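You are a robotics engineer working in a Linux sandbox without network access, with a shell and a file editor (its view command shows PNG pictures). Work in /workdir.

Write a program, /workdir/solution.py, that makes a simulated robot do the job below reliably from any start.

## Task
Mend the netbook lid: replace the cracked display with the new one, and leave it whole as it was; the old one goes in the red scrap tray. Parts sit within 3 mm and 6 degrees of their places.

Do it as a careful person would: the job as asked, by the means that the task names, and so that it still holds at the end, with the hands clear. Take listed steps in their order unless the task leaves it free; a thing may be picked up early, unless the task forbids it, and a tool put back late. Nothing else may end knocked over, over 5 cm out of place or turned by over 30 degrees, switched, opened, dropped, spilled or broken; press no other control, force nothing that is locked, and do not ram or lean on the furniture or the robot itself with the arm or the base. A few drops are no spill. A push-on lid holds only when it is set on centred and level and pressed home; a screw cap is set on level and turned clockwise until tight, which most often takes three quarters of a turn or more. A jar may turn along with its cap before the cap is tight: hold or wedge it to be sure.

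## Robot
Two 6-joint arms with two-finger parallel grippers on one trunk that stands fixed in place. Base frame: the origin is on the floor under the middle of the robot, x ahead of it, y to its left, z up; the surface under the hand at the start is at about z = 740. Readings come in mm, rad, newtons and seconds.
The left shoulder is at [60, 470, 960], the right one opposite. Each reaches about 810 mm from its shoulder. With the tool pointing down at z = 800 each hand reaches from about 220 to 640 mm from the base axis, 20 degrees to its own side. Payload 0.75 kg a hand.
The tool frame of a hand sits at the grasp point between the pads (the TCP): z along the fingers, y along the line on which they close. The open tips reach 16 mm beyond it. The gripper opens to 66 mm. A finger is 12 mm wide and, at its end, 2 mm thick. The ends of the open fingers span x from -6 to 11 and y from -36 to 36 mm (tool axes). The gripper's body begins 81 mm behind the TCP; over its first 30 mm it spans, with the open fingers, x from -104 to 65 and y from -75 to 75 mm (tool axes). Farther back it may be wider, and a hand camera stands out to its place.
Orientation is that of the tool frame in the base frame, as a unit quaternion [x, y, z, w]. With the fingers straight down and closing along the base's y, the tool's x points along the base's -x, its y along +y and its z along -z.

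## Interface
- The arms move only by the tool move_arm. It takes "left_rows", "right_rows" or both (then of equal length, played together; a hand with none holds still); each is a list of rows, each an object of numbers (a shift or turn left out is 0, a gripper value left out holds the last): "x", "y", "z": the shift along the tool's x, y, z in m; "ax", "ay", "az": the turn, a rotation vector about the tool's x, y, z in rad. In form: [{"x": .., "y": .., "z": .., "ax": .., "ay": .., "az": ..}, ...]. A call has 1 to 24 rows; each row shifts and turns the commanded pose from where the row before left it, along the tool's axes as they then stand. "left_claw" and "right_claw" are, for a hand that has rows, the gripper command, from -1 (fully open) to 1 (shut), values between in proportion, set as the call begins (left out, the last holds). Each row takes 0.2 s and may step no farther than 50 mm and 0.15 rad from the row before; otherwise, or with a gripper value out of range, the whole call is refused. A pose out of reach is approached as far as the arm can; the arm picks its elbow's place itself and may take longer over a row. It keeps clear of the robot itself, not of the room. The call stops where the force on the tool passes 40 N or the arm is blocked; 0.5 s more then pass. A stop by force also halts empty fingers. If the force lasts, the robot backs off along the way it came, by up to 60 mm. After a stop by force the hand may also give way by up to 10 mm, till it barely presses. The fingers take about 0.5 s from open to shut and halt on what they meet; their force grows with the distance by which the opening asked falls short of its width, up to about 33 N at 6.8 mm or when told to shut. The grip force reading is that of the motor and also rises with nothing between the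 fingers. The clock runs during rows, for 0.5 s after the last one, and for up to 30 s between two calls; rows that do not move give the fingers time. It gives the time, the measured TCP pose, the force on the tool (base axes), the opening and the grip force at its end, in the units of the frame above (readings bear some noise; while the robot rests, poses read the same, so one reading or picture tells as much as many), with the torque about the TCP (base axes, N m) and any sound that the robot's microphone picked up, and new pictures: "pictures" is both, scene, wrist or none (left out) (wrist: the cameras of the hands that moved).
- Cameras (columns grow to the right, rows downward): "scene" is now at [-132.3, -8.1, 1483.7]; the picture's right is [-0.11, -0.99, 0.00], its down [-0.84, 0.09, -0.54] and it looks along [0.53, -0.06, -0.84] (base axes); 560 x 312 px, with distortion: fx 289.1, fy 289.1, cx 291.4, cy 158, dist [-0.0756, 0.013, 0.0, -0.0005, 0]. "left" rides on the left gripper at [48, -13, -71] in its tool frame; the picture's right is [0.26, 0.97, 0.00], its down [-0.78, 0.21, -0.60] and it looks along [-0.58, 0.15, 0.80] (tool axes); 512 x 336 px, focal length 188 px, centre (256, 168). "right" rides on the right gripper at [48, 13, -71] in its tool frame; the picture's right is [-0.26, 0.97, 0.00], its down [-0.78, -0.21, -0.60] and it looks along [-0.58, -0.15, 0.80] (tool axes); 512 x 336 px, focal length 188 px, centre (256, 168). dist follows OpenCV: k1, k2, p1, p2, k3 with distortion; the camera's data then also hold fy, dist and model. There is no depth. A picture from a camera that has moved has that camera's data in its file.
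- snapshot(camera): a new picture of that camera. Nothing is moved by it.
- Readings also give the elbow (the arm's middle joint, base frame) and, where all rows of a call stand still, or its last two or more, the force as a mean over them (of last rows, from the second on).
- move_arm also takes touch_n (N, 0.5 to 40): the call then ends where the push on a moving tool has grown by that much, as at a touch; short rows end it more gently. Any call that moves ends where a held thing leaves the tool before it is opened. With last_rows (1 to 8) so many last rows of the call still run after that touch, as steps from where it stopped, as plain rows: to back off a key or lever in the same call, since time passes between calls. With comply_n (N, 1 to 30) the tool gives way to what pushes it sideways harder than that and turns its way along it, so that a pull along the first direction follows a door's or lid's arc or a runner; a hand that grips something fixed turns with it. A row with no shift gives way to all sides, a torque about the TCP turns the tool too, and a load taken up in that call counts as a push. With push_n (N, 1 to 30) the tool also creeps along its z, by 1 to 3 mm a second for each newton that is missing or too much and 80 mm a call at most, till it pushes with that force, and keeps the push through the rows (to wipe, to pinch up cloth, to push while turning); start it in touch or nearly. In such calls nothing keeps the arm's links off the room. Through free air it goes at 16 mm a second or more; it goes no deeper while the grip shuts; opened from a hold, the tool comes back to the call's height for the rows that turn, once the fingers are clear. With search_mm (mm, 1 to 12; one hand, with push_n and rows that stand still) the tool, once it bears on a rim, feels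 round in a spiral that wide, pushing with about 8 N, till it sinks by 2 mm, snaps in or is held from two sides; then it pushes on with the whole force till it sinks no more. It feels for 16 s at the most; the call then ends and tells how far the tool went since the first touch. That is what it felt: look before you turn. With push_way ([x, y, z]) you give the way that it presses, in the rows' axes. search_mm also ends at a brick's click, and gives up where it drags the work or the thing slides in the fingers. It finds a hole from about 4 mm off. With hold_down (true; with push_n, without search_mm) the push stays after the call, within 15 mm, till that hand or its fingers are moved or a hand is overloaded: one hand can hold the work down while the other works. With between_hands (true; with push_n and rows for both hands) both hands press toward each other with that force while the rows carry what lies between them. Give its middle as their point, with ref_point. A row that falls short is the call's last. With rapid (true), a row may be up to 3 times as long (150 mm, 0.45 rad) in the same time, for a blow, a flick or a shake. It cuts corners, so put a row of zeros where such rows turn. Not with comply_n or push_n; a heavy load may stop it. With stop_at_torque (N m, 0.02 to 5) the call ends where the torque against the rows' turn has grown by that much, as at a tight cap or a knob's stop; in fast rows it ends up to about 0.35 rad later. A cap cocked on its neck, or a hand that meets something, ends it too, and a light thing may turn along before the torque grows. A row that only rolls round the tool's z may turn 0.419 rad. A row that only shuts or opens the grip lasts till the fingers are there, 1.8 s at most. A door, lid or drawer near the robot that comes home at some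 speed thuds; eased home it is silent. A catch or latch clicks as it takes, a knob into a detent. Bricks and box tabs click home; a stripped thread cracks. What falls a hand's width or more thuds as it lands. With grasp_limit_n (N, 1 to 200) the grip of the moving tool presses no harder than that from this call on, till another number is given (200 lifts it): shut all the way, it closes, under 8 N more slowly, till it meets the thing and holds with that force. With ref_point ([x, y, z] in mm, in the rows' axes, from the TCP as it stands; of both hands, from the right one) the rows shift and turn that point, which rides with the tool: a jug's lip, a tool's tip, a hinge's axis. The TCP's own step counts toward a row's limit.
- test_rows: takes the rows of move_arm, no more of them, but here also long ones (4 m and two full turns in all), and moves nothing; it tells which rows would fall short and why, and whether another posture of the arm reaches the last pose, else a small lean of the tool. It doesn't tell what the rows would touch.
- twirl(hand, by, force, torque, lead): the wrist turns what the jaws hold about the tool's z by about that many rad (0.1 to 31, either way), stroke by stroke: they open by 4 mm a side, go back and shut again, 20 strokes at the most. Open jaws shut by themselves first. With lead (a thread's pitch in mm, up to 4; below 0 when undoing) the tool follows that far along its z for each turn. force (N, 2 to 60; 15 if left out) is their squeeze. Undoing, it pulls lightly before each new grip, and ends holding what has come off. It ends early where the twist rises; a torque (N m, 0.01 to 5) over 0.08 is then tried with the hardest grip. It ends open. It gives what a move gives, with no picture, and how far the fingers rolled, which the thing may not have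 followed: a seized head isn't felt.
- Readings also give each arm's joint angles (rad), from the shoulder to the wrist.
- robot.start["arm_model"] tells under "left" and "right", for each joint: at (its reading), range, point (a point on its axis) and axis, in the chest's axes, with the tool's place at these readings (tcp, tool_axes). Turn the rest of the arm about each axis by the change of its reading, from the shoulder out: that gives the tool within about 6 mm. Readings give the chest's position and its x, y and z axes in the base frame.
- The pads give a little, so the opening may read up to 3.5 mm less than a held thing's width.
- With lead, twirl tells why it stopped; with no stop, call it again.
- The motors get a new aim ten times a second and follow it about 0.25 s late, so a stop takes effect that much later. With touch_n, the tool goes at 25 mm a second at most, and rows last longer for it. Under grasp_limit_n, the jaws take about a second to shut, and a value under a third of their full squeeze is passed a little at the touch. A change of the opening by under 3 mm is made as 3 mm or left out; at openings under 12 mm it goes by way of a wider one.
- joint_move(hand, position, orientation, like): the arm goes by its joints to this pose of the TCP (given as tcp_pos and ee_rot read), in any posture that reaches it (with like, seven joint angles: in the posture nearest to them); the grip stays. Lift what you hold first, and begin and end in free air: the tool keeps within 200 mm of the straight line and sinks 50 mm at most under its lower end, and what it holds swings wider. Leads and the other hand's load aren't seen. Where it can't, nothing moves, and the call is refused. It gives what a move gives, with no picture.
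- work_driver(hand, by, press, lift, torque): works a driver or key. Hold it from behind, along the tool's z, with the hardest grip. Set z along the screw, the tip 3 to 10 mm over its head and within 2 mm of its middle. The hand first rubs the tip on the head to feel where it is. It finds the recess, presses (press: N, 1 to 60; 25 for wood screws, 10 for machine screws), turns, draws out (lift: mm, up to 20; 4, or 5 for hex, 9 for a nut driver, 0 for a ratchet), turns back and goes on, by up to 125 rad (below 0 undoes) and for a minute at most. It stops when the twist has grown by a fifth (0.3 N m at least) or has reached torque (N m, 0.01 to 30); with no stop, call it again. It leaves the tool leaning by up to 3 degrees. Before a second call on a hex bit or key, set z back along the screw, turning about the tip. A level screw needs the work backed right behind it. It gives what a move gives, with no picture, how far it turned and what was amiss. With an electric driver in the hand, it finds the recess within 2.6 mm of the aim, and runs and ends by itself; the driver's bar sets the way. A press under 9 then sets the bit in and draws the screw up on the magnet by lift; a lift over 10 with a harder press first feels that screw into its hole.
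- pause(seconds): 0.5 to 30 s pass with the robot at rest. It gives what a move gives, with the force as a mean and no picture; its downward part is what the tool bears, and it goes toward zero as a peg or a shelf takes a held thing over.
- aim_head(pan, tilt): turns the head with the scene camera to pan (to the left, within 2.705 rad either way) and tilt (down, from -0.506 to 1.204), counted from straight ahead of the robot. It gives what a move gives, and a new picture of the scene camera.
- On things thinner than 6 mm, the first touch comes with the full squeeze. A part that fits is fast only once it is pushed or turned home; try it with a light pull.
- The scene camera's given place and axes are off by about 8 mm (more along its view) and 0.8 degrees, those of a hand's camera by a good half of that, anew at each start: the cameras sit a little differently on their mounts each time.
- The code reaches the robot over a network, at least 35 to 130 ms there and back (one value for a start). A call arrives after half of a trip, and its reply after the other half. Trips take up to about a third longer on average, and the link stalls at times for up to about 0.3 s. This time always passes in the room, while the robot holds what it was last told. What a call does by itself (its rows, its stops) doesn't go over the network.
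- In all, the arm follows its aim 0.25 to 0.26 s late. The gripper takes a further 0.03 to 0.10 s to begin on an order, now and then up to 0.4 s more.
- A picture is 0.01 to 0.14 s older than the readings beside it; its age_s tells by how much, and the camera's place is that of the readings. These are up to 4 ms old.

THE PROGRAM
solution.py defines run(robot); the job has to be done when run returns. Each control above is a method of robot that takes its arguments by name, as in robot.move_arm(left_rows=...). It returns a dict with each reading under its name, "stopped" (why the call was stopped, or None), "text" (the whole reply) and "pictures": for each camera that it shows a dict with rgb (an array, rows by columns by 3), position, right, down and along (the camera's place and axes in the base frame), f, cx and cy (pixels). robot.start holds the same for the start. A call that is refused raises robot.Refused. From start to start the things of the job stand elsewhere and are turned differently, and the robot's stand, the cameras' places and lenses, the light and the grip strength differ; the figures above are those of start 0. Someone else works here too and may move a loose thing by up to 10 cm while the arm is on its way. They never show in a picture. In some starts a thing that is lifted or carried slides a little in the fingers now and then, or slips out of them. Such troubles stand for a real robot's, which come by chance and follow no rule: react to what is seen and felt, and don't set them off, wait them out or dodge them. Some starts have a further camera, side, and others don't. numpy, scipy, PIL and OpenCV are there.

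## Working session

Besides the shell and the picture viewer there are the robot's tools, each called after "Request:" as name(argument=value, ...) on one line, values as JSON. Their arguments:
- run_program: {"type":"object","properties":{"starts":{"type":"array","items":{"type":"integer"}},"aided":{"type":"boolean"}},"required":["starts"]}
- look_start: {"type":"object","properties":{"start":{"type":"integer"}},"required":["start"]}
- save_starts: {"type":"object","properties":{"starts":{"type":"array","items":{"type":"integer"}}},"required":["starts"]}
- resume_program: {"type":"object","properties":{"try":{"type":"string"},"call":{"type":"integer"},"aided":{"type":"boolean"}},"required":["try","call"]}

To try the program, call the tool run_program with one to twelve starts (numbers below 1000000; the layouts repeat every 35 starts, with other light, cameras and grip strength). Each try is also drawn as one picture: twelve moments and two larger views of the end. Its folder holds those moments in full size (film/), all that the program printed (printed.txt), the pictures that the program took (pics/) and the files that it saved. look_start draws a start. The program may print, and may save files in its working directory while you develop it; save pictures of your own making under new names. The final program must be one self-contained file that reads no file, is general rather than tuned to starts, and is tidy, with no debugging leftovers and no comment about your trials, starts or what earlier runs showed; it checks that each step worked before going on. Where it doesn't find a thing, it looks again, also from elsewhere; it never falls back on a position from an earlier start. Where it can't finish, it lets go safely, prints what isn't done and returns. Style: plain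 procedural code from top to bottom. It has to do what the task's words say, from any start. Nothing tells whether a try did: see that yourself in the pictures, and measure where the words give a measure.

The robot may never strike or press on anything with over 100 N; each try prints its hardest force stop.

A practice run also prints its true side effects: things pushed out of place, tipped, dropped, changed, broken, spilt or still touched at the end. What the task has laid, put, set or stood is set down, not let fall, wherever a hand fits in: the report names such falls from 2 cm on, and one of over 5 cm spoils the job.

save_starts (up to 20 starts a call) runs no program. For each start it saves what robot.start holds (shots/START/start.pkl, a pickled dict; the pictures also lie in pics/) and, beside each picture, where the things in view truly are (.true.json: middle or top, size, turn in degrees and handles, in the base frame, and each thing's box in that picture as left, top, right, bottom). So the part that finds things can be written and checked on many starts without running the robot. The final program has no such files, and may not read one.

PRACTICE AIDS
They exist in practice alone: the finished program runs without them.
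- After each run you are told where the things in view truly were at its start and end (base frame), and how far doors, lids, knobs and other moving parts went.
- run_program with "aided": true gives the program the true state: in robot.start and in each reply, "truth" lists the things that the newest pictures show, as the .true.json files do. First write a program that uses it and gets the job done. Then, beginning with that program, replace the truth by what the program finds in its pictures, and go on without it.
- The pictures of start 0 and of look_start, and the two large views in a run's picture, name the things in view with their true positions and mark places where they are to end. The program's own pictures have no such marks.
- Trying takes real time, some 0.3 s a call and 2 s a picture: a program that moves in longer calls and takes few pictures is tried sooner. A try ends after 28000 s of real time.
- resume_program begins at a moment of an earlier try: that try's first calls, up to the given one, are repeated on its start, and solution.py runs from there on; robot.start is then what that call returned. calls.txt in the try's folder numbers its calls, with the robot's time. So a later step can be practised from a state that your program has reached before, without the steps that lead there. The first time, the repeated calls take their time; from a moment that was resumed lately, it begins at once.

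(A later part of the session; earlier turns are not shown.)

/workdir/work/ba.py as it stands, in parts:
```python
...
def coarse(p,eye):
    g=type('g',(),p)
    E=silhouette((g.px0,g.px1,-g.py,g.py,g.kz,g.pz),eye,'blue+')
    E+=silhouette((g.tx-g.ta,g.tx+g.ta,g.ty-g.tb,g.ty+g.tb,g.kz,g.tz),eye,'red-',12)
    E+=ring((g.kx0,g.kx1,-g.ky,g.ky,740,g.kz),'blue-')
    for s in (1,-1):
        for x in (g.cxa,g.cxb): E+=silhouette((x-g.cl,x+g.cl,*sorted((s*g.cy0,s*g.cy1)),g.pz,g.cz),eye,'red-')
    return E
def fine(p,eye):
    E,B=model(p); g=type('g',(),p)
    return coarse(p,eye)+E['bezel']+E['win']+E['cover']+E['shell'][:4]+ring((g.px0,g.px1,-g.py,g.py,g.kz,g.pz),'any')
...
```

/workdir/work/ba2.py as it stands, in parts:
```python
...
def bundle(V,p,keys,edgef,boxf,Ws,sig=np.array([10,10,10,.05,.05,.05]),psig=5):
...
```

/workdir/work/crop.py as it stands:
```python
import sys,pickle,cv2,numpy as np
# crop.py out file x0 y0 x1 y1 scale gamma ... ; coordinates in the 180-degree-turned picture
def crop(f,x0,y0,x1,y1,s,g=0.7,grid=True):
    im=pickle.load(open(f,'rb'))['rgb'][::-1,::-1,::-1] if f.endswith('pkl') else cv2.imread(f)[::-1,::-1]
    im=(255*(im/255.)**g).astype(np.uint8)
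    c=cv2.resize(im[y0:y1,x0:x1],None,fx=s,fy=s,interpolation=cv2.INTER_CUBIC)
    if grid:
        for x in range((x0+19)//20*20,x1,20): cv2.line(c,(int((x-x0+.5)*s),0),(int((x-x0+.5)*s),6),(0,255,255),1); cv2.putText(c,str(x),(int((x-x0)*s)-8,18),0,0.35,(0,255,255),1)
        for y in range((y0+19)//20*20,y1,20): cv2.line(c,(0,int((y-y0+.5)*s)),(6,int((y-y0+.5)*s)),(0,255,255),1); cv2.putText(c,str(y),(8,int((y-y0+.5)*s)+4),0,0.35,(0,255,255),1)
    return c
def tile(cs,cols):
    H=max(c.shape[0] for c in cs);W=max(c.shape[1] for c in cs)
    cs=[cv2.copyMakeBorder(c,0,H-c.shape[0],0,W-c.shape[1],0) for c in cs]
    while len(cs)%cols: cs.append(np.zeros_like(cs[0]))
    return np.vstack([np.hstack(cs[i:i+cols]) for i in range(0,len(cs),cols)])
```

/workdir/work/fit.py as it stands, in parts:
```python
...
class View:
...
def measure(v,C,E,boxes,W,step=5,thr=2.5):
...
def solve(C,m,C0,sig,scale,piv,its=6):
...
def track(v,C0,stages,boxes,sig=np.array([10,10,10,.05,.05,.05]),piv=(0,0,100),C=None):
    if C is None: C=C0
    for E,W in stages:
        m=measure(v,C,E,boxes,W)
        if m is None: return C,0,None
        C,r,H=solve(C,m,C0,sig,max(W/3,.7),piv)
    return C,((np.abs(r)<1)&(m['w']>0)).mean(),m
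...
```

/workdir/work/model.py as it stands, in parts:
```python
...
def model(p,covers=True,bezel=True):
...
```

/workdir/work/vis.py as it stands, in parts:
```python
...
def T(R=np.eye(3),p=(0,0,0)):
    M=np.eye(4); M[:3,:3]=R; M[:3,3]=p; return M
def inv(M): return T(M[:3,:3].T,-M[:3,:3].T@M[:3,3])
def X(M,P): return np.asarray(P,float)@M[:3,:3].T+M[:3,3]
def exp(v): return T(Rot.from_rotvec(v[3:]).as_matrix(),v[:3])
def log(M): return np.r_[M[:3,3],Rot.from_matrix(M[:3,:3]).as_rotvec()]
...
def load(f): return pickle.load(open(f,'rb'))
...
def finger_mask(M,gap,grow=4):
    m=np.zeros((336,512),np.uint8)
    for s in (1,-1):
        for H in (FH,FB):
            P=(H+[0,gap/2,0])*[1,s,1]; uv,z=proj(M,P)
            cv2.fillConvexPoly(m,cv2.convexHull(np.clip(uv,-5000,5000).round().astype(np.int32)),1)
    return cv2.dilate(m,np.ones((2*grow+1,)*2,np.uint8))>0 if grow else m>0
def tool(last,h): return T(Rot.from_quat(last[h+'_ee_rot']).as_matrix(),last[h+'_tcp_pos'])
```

View /workdir/work/a.png

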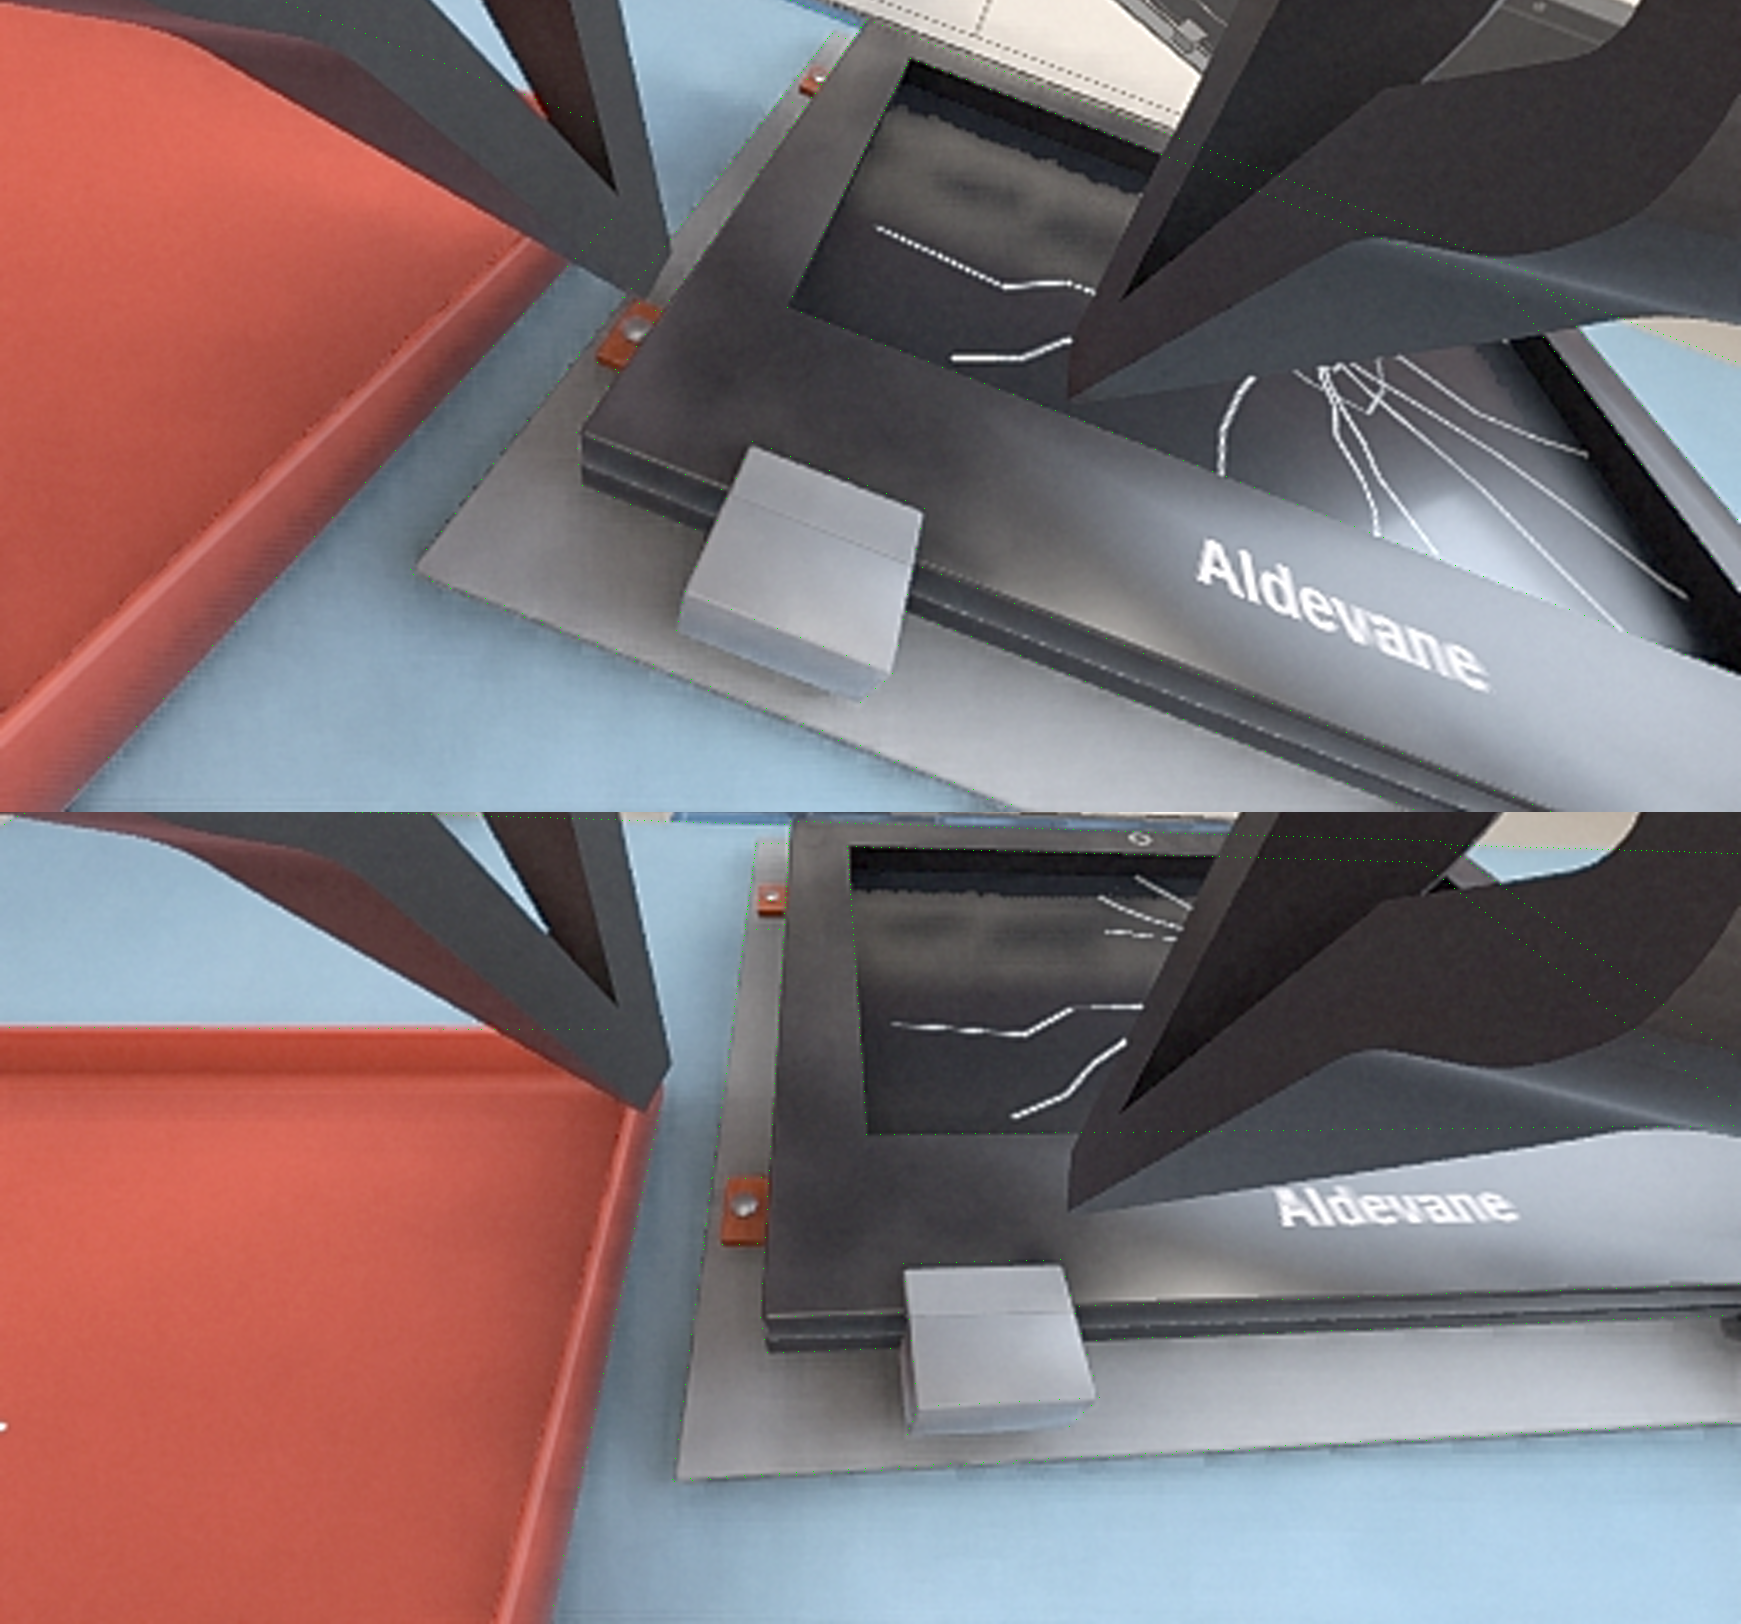

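```bash
cd /workdir/work; sed -i 's/g.kz,g.pz)/g.pz0,g.pz)/g; s/g.ty+g.tb,g.kz,g.tz)/g.ty+g.tb,g.tz0,g.tz)/g' ba.py model.py; sed -i 's/gz=759)/gz=759,pz0=749,tz0=747)/' model.py; cat > ba4.py <<'EOF'
from ba2 import *
import fit,vis
p,V=load('p.pkl')
for x in V: x['v']=View(load(x['f'])['rgb'],finger_mask(x['M'],66.1))
p.update(pz0=749,tz0=748,kz=745,kx0=-205,kx1=135,ky=440,px0=-113,px1=113,py=148,cz=754,cxa=-58,cxb=58)
keys=['pz','pz0','tz0','wx0','wx1','wy','cxa','cxb','cy0','cy1','cl','cz','sx0','sx1','sy','kx0','kx1','ky','ta','tb','tz','px0','px1','py','hz','hx0','hx1','kz']
p=bundle(V,p,keys,fine,lambda p:model(p)[1],[4,3,3,2.5,2,2,2])
pickle.dump((p,[{k:v for k,v in x.items() if k!='v'} for x in V]),open('p2.pkl','wb'))
for f in (184,186,188.2,190,192):
    fit.F=vis.F=f; tot=0
    for x in V[::2]:
        C=x['C']
        for W in (3,2):
            m=measure(x['v'],C,fine(p,C[:3,3]),model(p)[1],W); C,r,H=solve(C,m,x['C0'],np.array([10,10,10,.05,.05,.05]),.7,(0,0,100))
        tot+=(m['w']*np.exp(-r**2/.5)).sum()
    print(f,tot)
EOF
python3 ba4.py | tail -6
```

```text
2 0.792 {'pz': 751.2, 'pz0': 749.2, 'tz0': 749.1, 'wx0': -53.4, 'wx1': 74.2, 'wy': 112.0, 'cxa': -61.8, 'cxb': 57.6, 'cy0': 132.3, 'cy1': 148.4, 'cl': 8.1, 'cz': 748.0, 'sx0': -92.8, 'sx1': 92.6, 'sy': 132.7, 'kx0': -205.3, 'kx1': 137.3, 'ky': 444.2, 'ta': 89.6, 'tb': 135.5, 'tz': 766.6, 'px0': -113.3, 'px1': 112.8, 'py': 148.1, 'hz': 772.4, 'hx0': -109.4, 'hx1': -85.8, 'kz': 744.5}
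184 15003.591682927203
186 16336.026872992179
188.2 16437.05798193548
190 16189.35802322713
192 14262.043635177752
```

```bash
cd /workdir/work; cat > kin.py <<'EOF'
from vis import *
np.set_printoptions(suppress=True,linewidth=170,precision=2)
JI=[0,1,3,4,5,6]
class Arm:
    def __init__(s,start,h):
        a=start['arm_model'][h]; s.h=h
        ch=T(np.array(start['chest axes']).T,start['chest position'])
        s.q0=np.array(a['at'])[JI]; s.pt=X(ch,np.array(a['point'])[JI]); s.ax=np.array(a['axis'])[JI]@ch[:3,:3].T
        s.ax/=np.linalg.norm(s.ax,axis=1)[:,None]
        s.T0=ch@T(Rot.from_matrix(np.array(a['tool_axes']).T).as_matrix(),a['tcp']); s.rng=np.array(a['range'])[JI]
    def fk(s,q,full=False):
        M=np.eye(4); A=[];P=[]
        for i in range(6):
            A.append(M[:3,:3]@s.ax[i]);P.append(X(M,[s.pt[i]])[0])
            R=Rot.from_rotvec(s.ax[i]*(q[i]-s.q0[i])).as_matrix(); M=M@T(R,s.pt[i]-R@s.pt[i])
        M=M@s.T0; A=np.array(A);P=np.array(P)
        if full: return M,np.r_[np.cross(A,M[:3,3]-P).T,A.T],A,P
        return M
    def ik(s,M,q):
        q=np.array(q,float)
        for it in range(30):
            N,J,_,_=s.fk(q,True); e=diff(M,N)
            if np.abs(e*[1,1,1,200,200,200]).max()<.01: break
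            d=np.linalg.solve(J,e); q+=d/max(1,np.abs(d).max()/.3)
        return q
    def grav(s,q):
        M,J,A,P=s.fk(q,True); g=np.array([0,0,-9.81e-3]); tau=np.zeros(6)
        for m,c,k in ((0.8,(P[1]+P[2])/2,2),(0.7,(P[2]+P[4])/2,3),(0.9,P[4]+M[:3,2]*80,5)):
            for i in range(k): tau[i]+=A[i]@np.cross(c-P[i],m*g)
        return tau
def diff(A,B): return np.r_[A[:3,3]-B[:3,3],Rot.from_matrix(A[:3,:3]@B[:3,:3].T).as_rotvec()]
def deg(e): return np.r_[e[:3],np.degrees(e[3:])]
def joints(last,h): return np.array(last[h+'_joint angles'])[JI]
EOF
cat > arm1.py <<'EOF'
from kin import *
import glob
p,V=load('p2.pkl')
for k,run in enumerate(sorted(glob.glob('../runs/006_start*'))):
    st=load(run+'/start.pkl'); lg=load(run+'/log.pkl')
    for h in ('left','right'):
        a=Arm(st,h); D=[];E=[];Fk=[];G=[];prev=None;S=[]
        ent=[e for e in lg if e[0]==h]
        for i,(_,pp,R,last) in enumerate(ent):
            q=joints(last,h); Fk.append(deg(diff(a.fk(q),tool(last,h))))
            q=a.ik(tool(last,h),q); qc=a.ik(T(R,pp),q)
            x=[x for x in V if x['f']==f'{run}/{h}_lid{i:02d}.pkl']
            if x and x[0]['q']>.65 and prev is not None:
                x=x[0]; Tt=T(p=(x['L'][0],x['L'][1],0))@x['C']@inv(x['M'])
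                E.append(np.r_[np.degrees(a.ik(Tt,q)-q),deg(diff(Tt,tool(last,h)))]); S.append(np.sign(q-prev))
            if prev is not None: D.append(np.r_[np.degrees(q-qc),np.sign(q-prev)])
            prev=q
        D=np.array(D);E=np.array(E);S=np.array(S)
        fr=[np.linalg.lstsq(np.c_[np.ones(len(D)),D[:,6+j]],D[:,j],rcond=None)[0] for j in range(6)]; fr=np.array(fr)
        print(run[-6:],h[0],'fk',np.abs(Fk).max(0)[:3].max().round(2),'sag',fr[:,0],'fric',fr[:,1],'res',(D[:,:6]-fr[:,0]-fr[:,1]*D[:,6:]).std(0))
        print('     true-read joints',np.median(E[:,:6],0),'sd',E[:,:6].std(0),'| cart',np.median(E[:,6:],0),E[:,6:].std(0))
EOF
python3 arm1.py
```

```text
start0 l fk 0.68 sag [ 0.    0.56 -0.21  0.49  0.27 -0.13] fric [-0.25 -0.6  -0.37  0.13 -0.06 -0.43] res [0.12 0.13 0.28 0.1  0.29 0.14]
     true-read joints [ 0.99  0.45 -0.11 -3.25 -0.06 -0.83] sd [0.39 1.27 2.24 0.95 1.98 0.79] | cart [ 0.02 -0.35 -3.14  2.06 -2.03 -3.18] [2.34 0.8  1.37 0.5  1.26 0.49]
start0 r fk 1.04 sag [-0.05  0.42 -0.08  0.45  0.17 -0.26] fric [-0.2  -0.78 -0.54  0.16 -0.11 -0.35] res [0.19 0.17 0.4  0.21 0.31 0.35]
     true-read joints [-0.52 -0.41  0.36  0.94  0.49 -0.29] sd [0.56 0.87 1.58 1.09 1.69 1.19] | cart [ 0.13 -3.26  1.33  0.37  0.85 -0.61] [1.87 1.67 1.65 0.82 0.95 0.18]
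start1 l fk 0.57 sag [0.   0.25 0.11 0.   0.07 0.04] fric [-0.11 -0.74 -0.51  0.16 -0.21 -0.54] res [0.22 0.14 0.17 0.19 0.22 0.21]
     true-read joints [-0.76 -0.37  0.29  1.99  0.19  0.78] sd [0.3  0.87 1.59 0.49 1.6  0.39] | cart [ 0.09  1.67  1.53 -1.16  1.53  2.51] [1.68 1.08 0.47 0.45 0.82 0.32]
start1 r fk 0.83 sag [-0.05  0.4  -0.05 -0.06  0.09  0.09] fric [-0.11 -0.35 -0.45  0.11 -0.12 -0.39] res [0.16 0.61 0.32 0.09 0.23 0.16]
     true-read joints [ 0.16  0.08 -0.27 -0.77  0.86  1.07] sd [0.49 1.01 1.84 0.58 1.16 0.88] | cart [-0.62 -1.07 -0.18 -0.81  0.28 -0.69] [4.77 1.05 2.49 0.48 0.68 0.28]
start2 l fk 0.62 sag [-0.05  0.43 -0.28 -0.07  0.38  0.  ] fric [-0.22 -0.62 -0.46  0.13 -0.12 -0.41] res [0.17 0.35 0.21 0.14 0.19 0.3 ]
     true-read joints [ 1.38  0.    0.02 -3.53 -0.16 -1.6 ] sd [0.08 0.06 0.15 0.67 0.85 0.33] | cart [-0.93 -2.34 -0.27  2.62 -2.11 -4.74] [2.96 0.6  0.48 0.23 1.02 0.31]
start2 r fk 0.94 sag [-0.09  0.35  0.03 -0.05  0.03 -0.19] fric [-0.19 -0.74 -0.22  0.11 -0.08 -0.43] res [0.11 0.23 0.52 0.17 0.29 0.11]
     true-read joints [-0.64 -0.87  1.45  1.52 -0.66  1.85] sd [0.34 0.63 1.21 0.66 1.   0.58] | cart [ 0.42 -3.21  1.39  1.17  1.56 -2.82] [1.41 0.52 0.72 0.27 0.56 0.15]
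start3 l fk 0.58 sag [ 0.03  0.4  -0.09  0.21  0.07 -0.13] fric [-0.2  -0.72 -0.42  0.14 -0.12 -0.37] res [0.15 0.27 0.36 0.2  0.32 0.34]
     true-read joints [-0.56  0.84 -1.74  0.49  2.43  1.07] sd [0.42 0.86 1.34 0.93 1.28 1.01] | cart [ 2.09  3.87 -1.29  0.51  1.74  1.71] [1.9  1.32 1.55 0.66 0.85 0.25]
start3 r fk 0.64 sag [ 0.04  0.42 -0.03  0.12  0.02  0.06] fric [-0.21 -0.77 -0.63  0.13 -0.3  -0.36] res [0.12 0.19 0.17 0.17 0.23 0.3 ]
     true-read joints [ 1.41  1.3  -2.01 -4.32  1.93  4.03] sd [0.82 0.92 1.8  1.75 1.94 1.65] | cart [ 1.85  1.44 -2.36 -3.14 -1.33 -1.03] [2.89 1.67 1.04 0.58 1.69 0.34]
start5 l fk 0.84 sag [ 0.06  0.38  0.12  0.18  0.11 -0.04] fric [-0.1  -0.73 -0.45  0.06 -0.16 -0.41] res [0.11 0.18 0.29 0.12 0.19 0.18]
     true-read joints [-1.35  0.85 -1.22  1.16  2.8   3.96] sd [0.49 1.7  3.04 0.81 2.7  0.7 ] | cart [ 5.13  8.8  -3.49  0.89  3.02  5.87] [1.18 4.01 0.94 0.45 1.52 0.17]
start5 r fk 0.81 sag [-0.03  0.44 -0.35 -0.35  0.3   0.08] fric [-0.27 -0.57 -0.4   0.14 -0.07 -0.48] res [0.11 0.46 0.36 0.19 0.32 0.22]
     true-read joints [ 1.91 -1.14  1.99 -2.46 -4.01  0.76] sd [0.06 0.1  0.2  0.09 0.15 0.15] | cart [-4.05  9.12  0.83  1.21 -3.58  2.3 ] [0.44 0.29 0.18 0.12 0.08 0.09]
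start9 l fk 0.91 sag [ 0.04  0.43 -0.01 -0.04 -0.02  0.15] fric [-0.12 -0.81 -0.52  0.06 -0.24 -0.48] res [0.14 0.14 0.23 0.08 0.25 0.19]
     true-read joints [-1.88  0.31 -1.38  5.78  1.65 -2.69] sd [0.48 2.01 3.73 0.99 3.25 0.92] | cart [ 1.09 -0.75  4.61 -3.1   4.63  1.12] [2.06 2.83 1.17 1.34 1.04 0.75]
start9 r fk 0.69 sag [ 0.02  0.32 -0.12 -0.23  0.34  0.02] fric [-0.33 -0.56 -0.36  0.17 -0.07 -0.6 ] res [0.16 0.13 0.13 0.23 0.23 0.35]
     true-read joints [ 0.45 -0.23 -0.08  0.22 -0.5   3.81] sd [0.95 0.63 1.22 2.37 1.58 2.5 ] | cart [-0.22  3.28  2.65  2.24 -0.29 -3.19] [2.18 0.95 1.22 1.17 1.21 0.16]
```

```bash
cd /workdir/work; cat > arm2.py <<'EOF'
from kin import *
from ba2 import *
import glob
p,V=load('p2.pkl'); p.update(cz=754,cxa=-59,cxb=59,kx1=135,ky=440,kz=745)
def fine2(p,eye): return [e for e in fine(p,eye) if not (e[2:3]==('red-',) and abs(e[0][1])<150 and abs(e[1][1])<150 and abs(e[0][0]-e[1][0])<30)]
out=[]
for k,run in enumerate(sorted(glob.glob('../runs/006_start*'))):
    st=load(run+'/start.pkl')
    for h in ('left','right'):
        a=Arm(st,h); XS=[x for x in V if x['k']==k and x['h']==h]
        for x in XS:
            d=load(x['f']); x['v']=View(d['rgb'],finger_mask(x['M'],66.1)); x['q_']=a.ik(tool(d['last'],h),joints(d['last'],h)); x['Lt']=T(p=(x['L'][0],x['L'][1],0))
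        dq=np.median([a.ik(x['Lt']@x['C']@inv(x['M']),x['q_'])-x['q_'] for x in XS],0)
        for W in (5,4,3,2.5,2,2):
            Hs=np.eye(6)/.1**2; bs=np.zeros(6)
            for x in XS:
                Tt,J,_,_=a.fk(x['q_']+dq,True); C=inv(x['Lt'])@Tt@x['M']; x['Cm']=C
                m=measure(x['v'],C,fine2(p,C[:3,3]),model(p)[1],W)
                piv=X(inv(x['M']),[(0,0,0)])[0]; sig=np.array([.6,.6,.6,.003,.003,.003])
                C2,r,H=solve(C,m,C,sig,max(.7,W/3),piv); x['e']=diff(x['Lt']@C2@inv(x['M']),Tt); x['qq']=((np.abs(r)<1)&(m['w']>0)).mean()
                Hm=H-np.diag(1/sig**2); Wm=np.linalg.inv(np.linalg.inv(Hm+np.eye(6)*1e-6)+np.diag(sig**2))
                Hs+=J.T@Wm@J; bs+=J.T@(x['e']/sig**2)
                x['C']=C2
            dq=dq+np.linalg.solve(Hs,bs)
        E=[]
        for x in XS:
            C,q,m=track(x['v'],x['C'],[(fine2(p,x['C'][:3,3]),2)]*2,model(p)[1],sig=np.array([2,2,2,.01,.01,.01])); x['C']=C; x['q']=q
            E.append(deg(diff(x['Lt']@C@inv(x['M']),a.fk(x['q_']+dq))))
        print(run[-6:],h[0],'dq',np.degrees(dq),'mean',np.mean(E,0),'sd',np.std(E,0),'q',np.mean([x['q'] for x in XS]).round(2))
pickle.dump((p,[{k:v for k,v in x.items() if k!='v'} for x in V]),open('p3.pkl','wb'))
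EOF
python3 arm2.py
```

```text
start0 l dq [ 1.03  0.34 -0.15 -3.09 -0.02 -0.77] mean [ 0.1   0.03 -0.01  0.03 -0.04  0.  ] sd [0.47 0.43 0.76 0.14 0.19 0.1 ] q 0.89
start0 r dq [-0.54 -0.36  0.31  0.99  0.4  -0.37] mean [-0.03 -0.1  -0.07  0.03 -0.06  0.  ] sd [0.28 0.45 0.42 0.08 0.19 0.1 ] q 0.88
start1 l dq [-0.8  -0.39  0.29  2.12  0.19  0.78] mean [ 0.03  0.02 -0.05 -0.03 -0.   -0.02] sd [0.44 0.15 0.35 0.11 0.15 0.1 ] q 0.9
start1 r dq [ 0.11 -0.02 -0.08 -0.64  0.58  1.08] mean [ 0.16  0.07  0.02 -0.02  0.05  0.01] sd [0.66 0.46 0.51 0.09 0.15 0.09] q 0.88
start2 l dq [ 1.07  0.35 -0.78 -1.71  1.77 -2.33] mean [-0.34 -0.09  0.11  0.01  0.02 -0.09] sd [1.04 0.66 0.76 0.3  0.3  0.44] q 0.46
start2 r dq [-0.63 -0.77  1.14  1.57 -0.4   1.88] mean [-0.04 -0.17 -0.11  0.05 -0.04  0.  ] sd [0.53 0.36 0.5  0.11 0.22 0.1 ] q 0.88
start3 l dq [-0.4   0.3  -0.58  0.21  1.45  1.32] mean [ 0.15  0.08 -0.17 -0.01 -0.   -0.02] sd [0.77 0.51 0.51 0.1  0.27 0.08] q 0.86
start3 r dq [ 1.43  0.93 -1.12 -4.42  1.16  4.43] mean [ 0.25  0.12  0.1  -0.04  0.08 -0.01] sd [0.86 0.37 0.66 0.13 0.11 0.13] q 0.9
start5 l dq [-1.35  0.65 -0.92  1.16  2.4   4.16] mean [-0.2  -0.19  0.07 -0.01 -0.09 -0.05] sd [0.45 1.03 0.67 0.3  0.28 0.18] q 0.83
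start5 r dq [ 1.83 -0.97  1.63 -2.38 -3.47  0.77] mean [-0.22 -0.88 -0.09  0.03 -0.03  0.02] sd [0.89 1.75 0.53 0.18 0.08 0.16] q 0.77
start9 l dq [-1.96 -0.92  0.9   5.87 -0.41 -2.86] mean [-0.71  0.6   0.02 -0.27 -0.31  0.  ] sd [0.84 0.51 0.52 0.25 0.4  0.12] q 0.8
start9 r dq [ 0.19 -1.24  1.72  0.85 -2.57  2.95] mean [-0.18  0.19  0.1  -0.06 -0.03 -0.04] sd [0.37 0.68 0.68 0.1  0.11 0.15] q 0.86
```

```bash
cd /workdir/work; cat > arm3.py <<'EOF'
from kin import *
import glob
A=[]
for k,run in enumerate(sorted(glob.glob('../runs/006_start*'))):
    st=load(run+'/start.pkl'); lg=load(run+'/log.pkl')
    for h in ('left','right'):
        a=Arm(st,h);B=[]
        for _,pp,R,last in [e for e in lg if e[0]==h]:
            q=a.ik(tool(last,h),joints(last,h)); qc=a.ik(T(R,pp),q); J=a.fk(q,True)[1]
            tau=J.T@np.r_[np.array(last[h+'_contact_force'])/1000,last[h+'_ft_torque']]
            B.append(np.r_[q-qc,tau,a.grav(q),q])
        B=np.array(B); A.append(B-np.r_[B[:,:6].mean(0),B[:,6:12].mean(0),B[:,12:18].mean(0),np.zeros(6)])
        print(run[-6:],h[0],'K',np.array([np.polyfit(B[:,j],B[:,6+j],1)[0] for j in range(6)]),'|tau|',np.abs(B[:,6:12]).mean(0),'off',np.degrees([np.polyfit(B[:,6+j],B[:,j],1)[1] for j in range(6)]))
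A=np.vstack(A)
for j in range(6):
    c=np.linalg.lstsq(A[:,[6+j,12+j]],A[:,j],rcond=None)[0]; print(j,1/c[0],c[1],np.degrees((A[:,j]-A[:,[6+j,12+j]]@c).std()),np.degrees(A[:,j].std()),np.corrcoef(A[:,j],A[:,6+j])[0,1])
print(np.c_[np.degrees(B[:,:6]),B[:,6:12]])
EOF
python3 arm3.py
```

```text
start0 l K [ 11.55   0.37 116.38  -8.21  17.85   3.49] |tau| [0.22 0.76 1.48 0.09 0.95 0.03] off [-0.05  0.73 -0.16  0.5   0.27 -0.29]
start0 r K [ 19.76  -2.25 121.92  -3.87 -58.34   5.02] |tau| [0.17 0.5  1.59 0.05 1.15 0.05] off [-0.1   0.71 -0.1   0.5   0.22 -0.25]
start1 l K [  0.48   1.79 148.42   7.04 -64.77   5.54] |tau| [0.19 0.3  1.56 0.11 1.05 0.06] off [-0.02 -0.08  0.12  0.03  0.04  0.08]
start1 r K [  47.34  -26.27  164.84  -19.48 -133.31    6.92] |tau| [0.32 0.52 1.78 0.1  1.31 0.05] off [-0.02  0.78 -0.03 -0.09  0.11  0.14]
start2 l K [ 18.57 -13.57 169.18 -16.79  46.16   3.62] |tau| [0.2  0.27 1.67 0.09 1.08 0.04] off [-0.05  0.37 -0.27 -0.09  0.41  0.1 ]
start2 r K [-1.83 -0.02 76.83 -0.18  5.33  6.14] |tau| [0.25 0.46 1.37 0.08 1.16 0.05] off [-0.12  0.21  0.07 -0.04 -0.02 -0.17]
start3 l K [  21.42  -20.96  140.17    6.48 -116.11    4.36] |tau| [0.13 0.51 1.71 0.07 1.25 0.05] off [-0.03  0.88 -0.14  0.15  0.12 -0.16]
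start3 r K [ 20.05 -29.78 144.33  11.   -95.14   5.7 ] |tau| [0.23 0.48 1.88 0.1  1.34 0.05] off [ 0.03  0.79 -0.03  0.09 -0.03  0.06]
start5 l K [  46.47   20.19  130.01  -11.9  -146.95    5.38] |tau| [0.19 0.49 1.26 0.06 0.92 0.04] off [-0.01  0.12  0.    0.22  0.17 -0.08]
start5 r K [ 67.48  -7.56 155.11   4.53 -30.93   4.45] |tau| [0.37 0.77 1.92 0.14 1.3  0.05] off [-0.15  0.34 -0.42 -0.33  0.3   0.14]
start9 l K [ -9.32 -21.67 181.78   2.19 -81.93   4.76] |tau| [0.21 0.47 1.95 0.09 1.48 0.05] off [ 0.02  0.84 -0.01 -0.03  0.01  0.12]
start9 r K [ 29.5   -2.4  194.97  -7.66  16.74   4.35] |tau| [0.26 0.24 1.34 0.07 0.86 0.06] off [-0.07  0.27 -0.15 -0.2   0.32  0.13]
0 164.06278949901602 0.0 0.23533807810224555 0.2545883236977683 0.3814565510299245
1 -200.69646037183978 -0.002737426060488008 0.7073676454706596 0.7374218006948269 -0.23158247777431756
2 204.12774861581 -0.0026652250904619546 0.31354051076455264 0.555376400322972 0.8239675675909679
3 -713.2608136827129 -1.8851526119229403 0.067945023865737 0.20290053831381247 -0.05119145770562326
4 -1089.9240809964558 0.015017579913285752 0.28592387650807877 0.3009406931418172 -0.24505462595970193
5 8.15861245245533 0.0 0.30947334628354634 0.48769673940252894 0.7728727557634617
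[[-0.21 -0.34  0.38 -0.38  0.16  0.64  0.13  0.25  1.43  0.07  0.86  0.04]
 [ 0.05 -0.16  0.24 -0.24  0.58 -0.02  0.22 -0.26  1.15  0.05  0.84 -0.04]
 [-0.29 -0.1   0.18 -0.24  0.25  0.7  -0.54 -0.01  1.13 -0.08  0.78  0.09]
 [ 0.3   0.76 -0.4   0.18  0.34 -0.76  0.44  0.31 -1.37  0.03 -0.85 -0.07]
 [-0.23 -0.25  0.3  -0.54 -0.    0.67  0.17  0.23  1.43  0.1   0.73  0.07]
 [ 0.3  -0.23  0.34 -0.33 -0.01 -0.59  0.58  0.22  1.81  0.1   1.4  -0.08]
 [-0.55  1.06 -0.6   0.09  0.16  0.08 -0.24 -0.08 -1.69 -0.06 -1.06  0.06]
 [ 0.52  0.86 -0.57 -0.84  0.34  1.25  0.3  -0.01 -1.54  0.06 -0.88 -0.  ]
 [ 0.23 -0.52  0.27 -0.17  0.63 -0.51  0.23  0.36  1.4  -0.04  0.75 -0.11]
 [-0.53  0.75 -0.19  0.1   0.53 -1.07 -0.07  0.55 -0.01 -0.1  -0.2  -0.08]
 [ 0.37 -0.21  0.06 -0.11  0.71  0.41  0.2   0.38  1.72  0.08  0.99  0.04]
 [ 0.43  0.97 -0.66 -0.23  0.17 -0.5   0.01  0.15 -1.36 -0.06 -1.   -0.06]]
```

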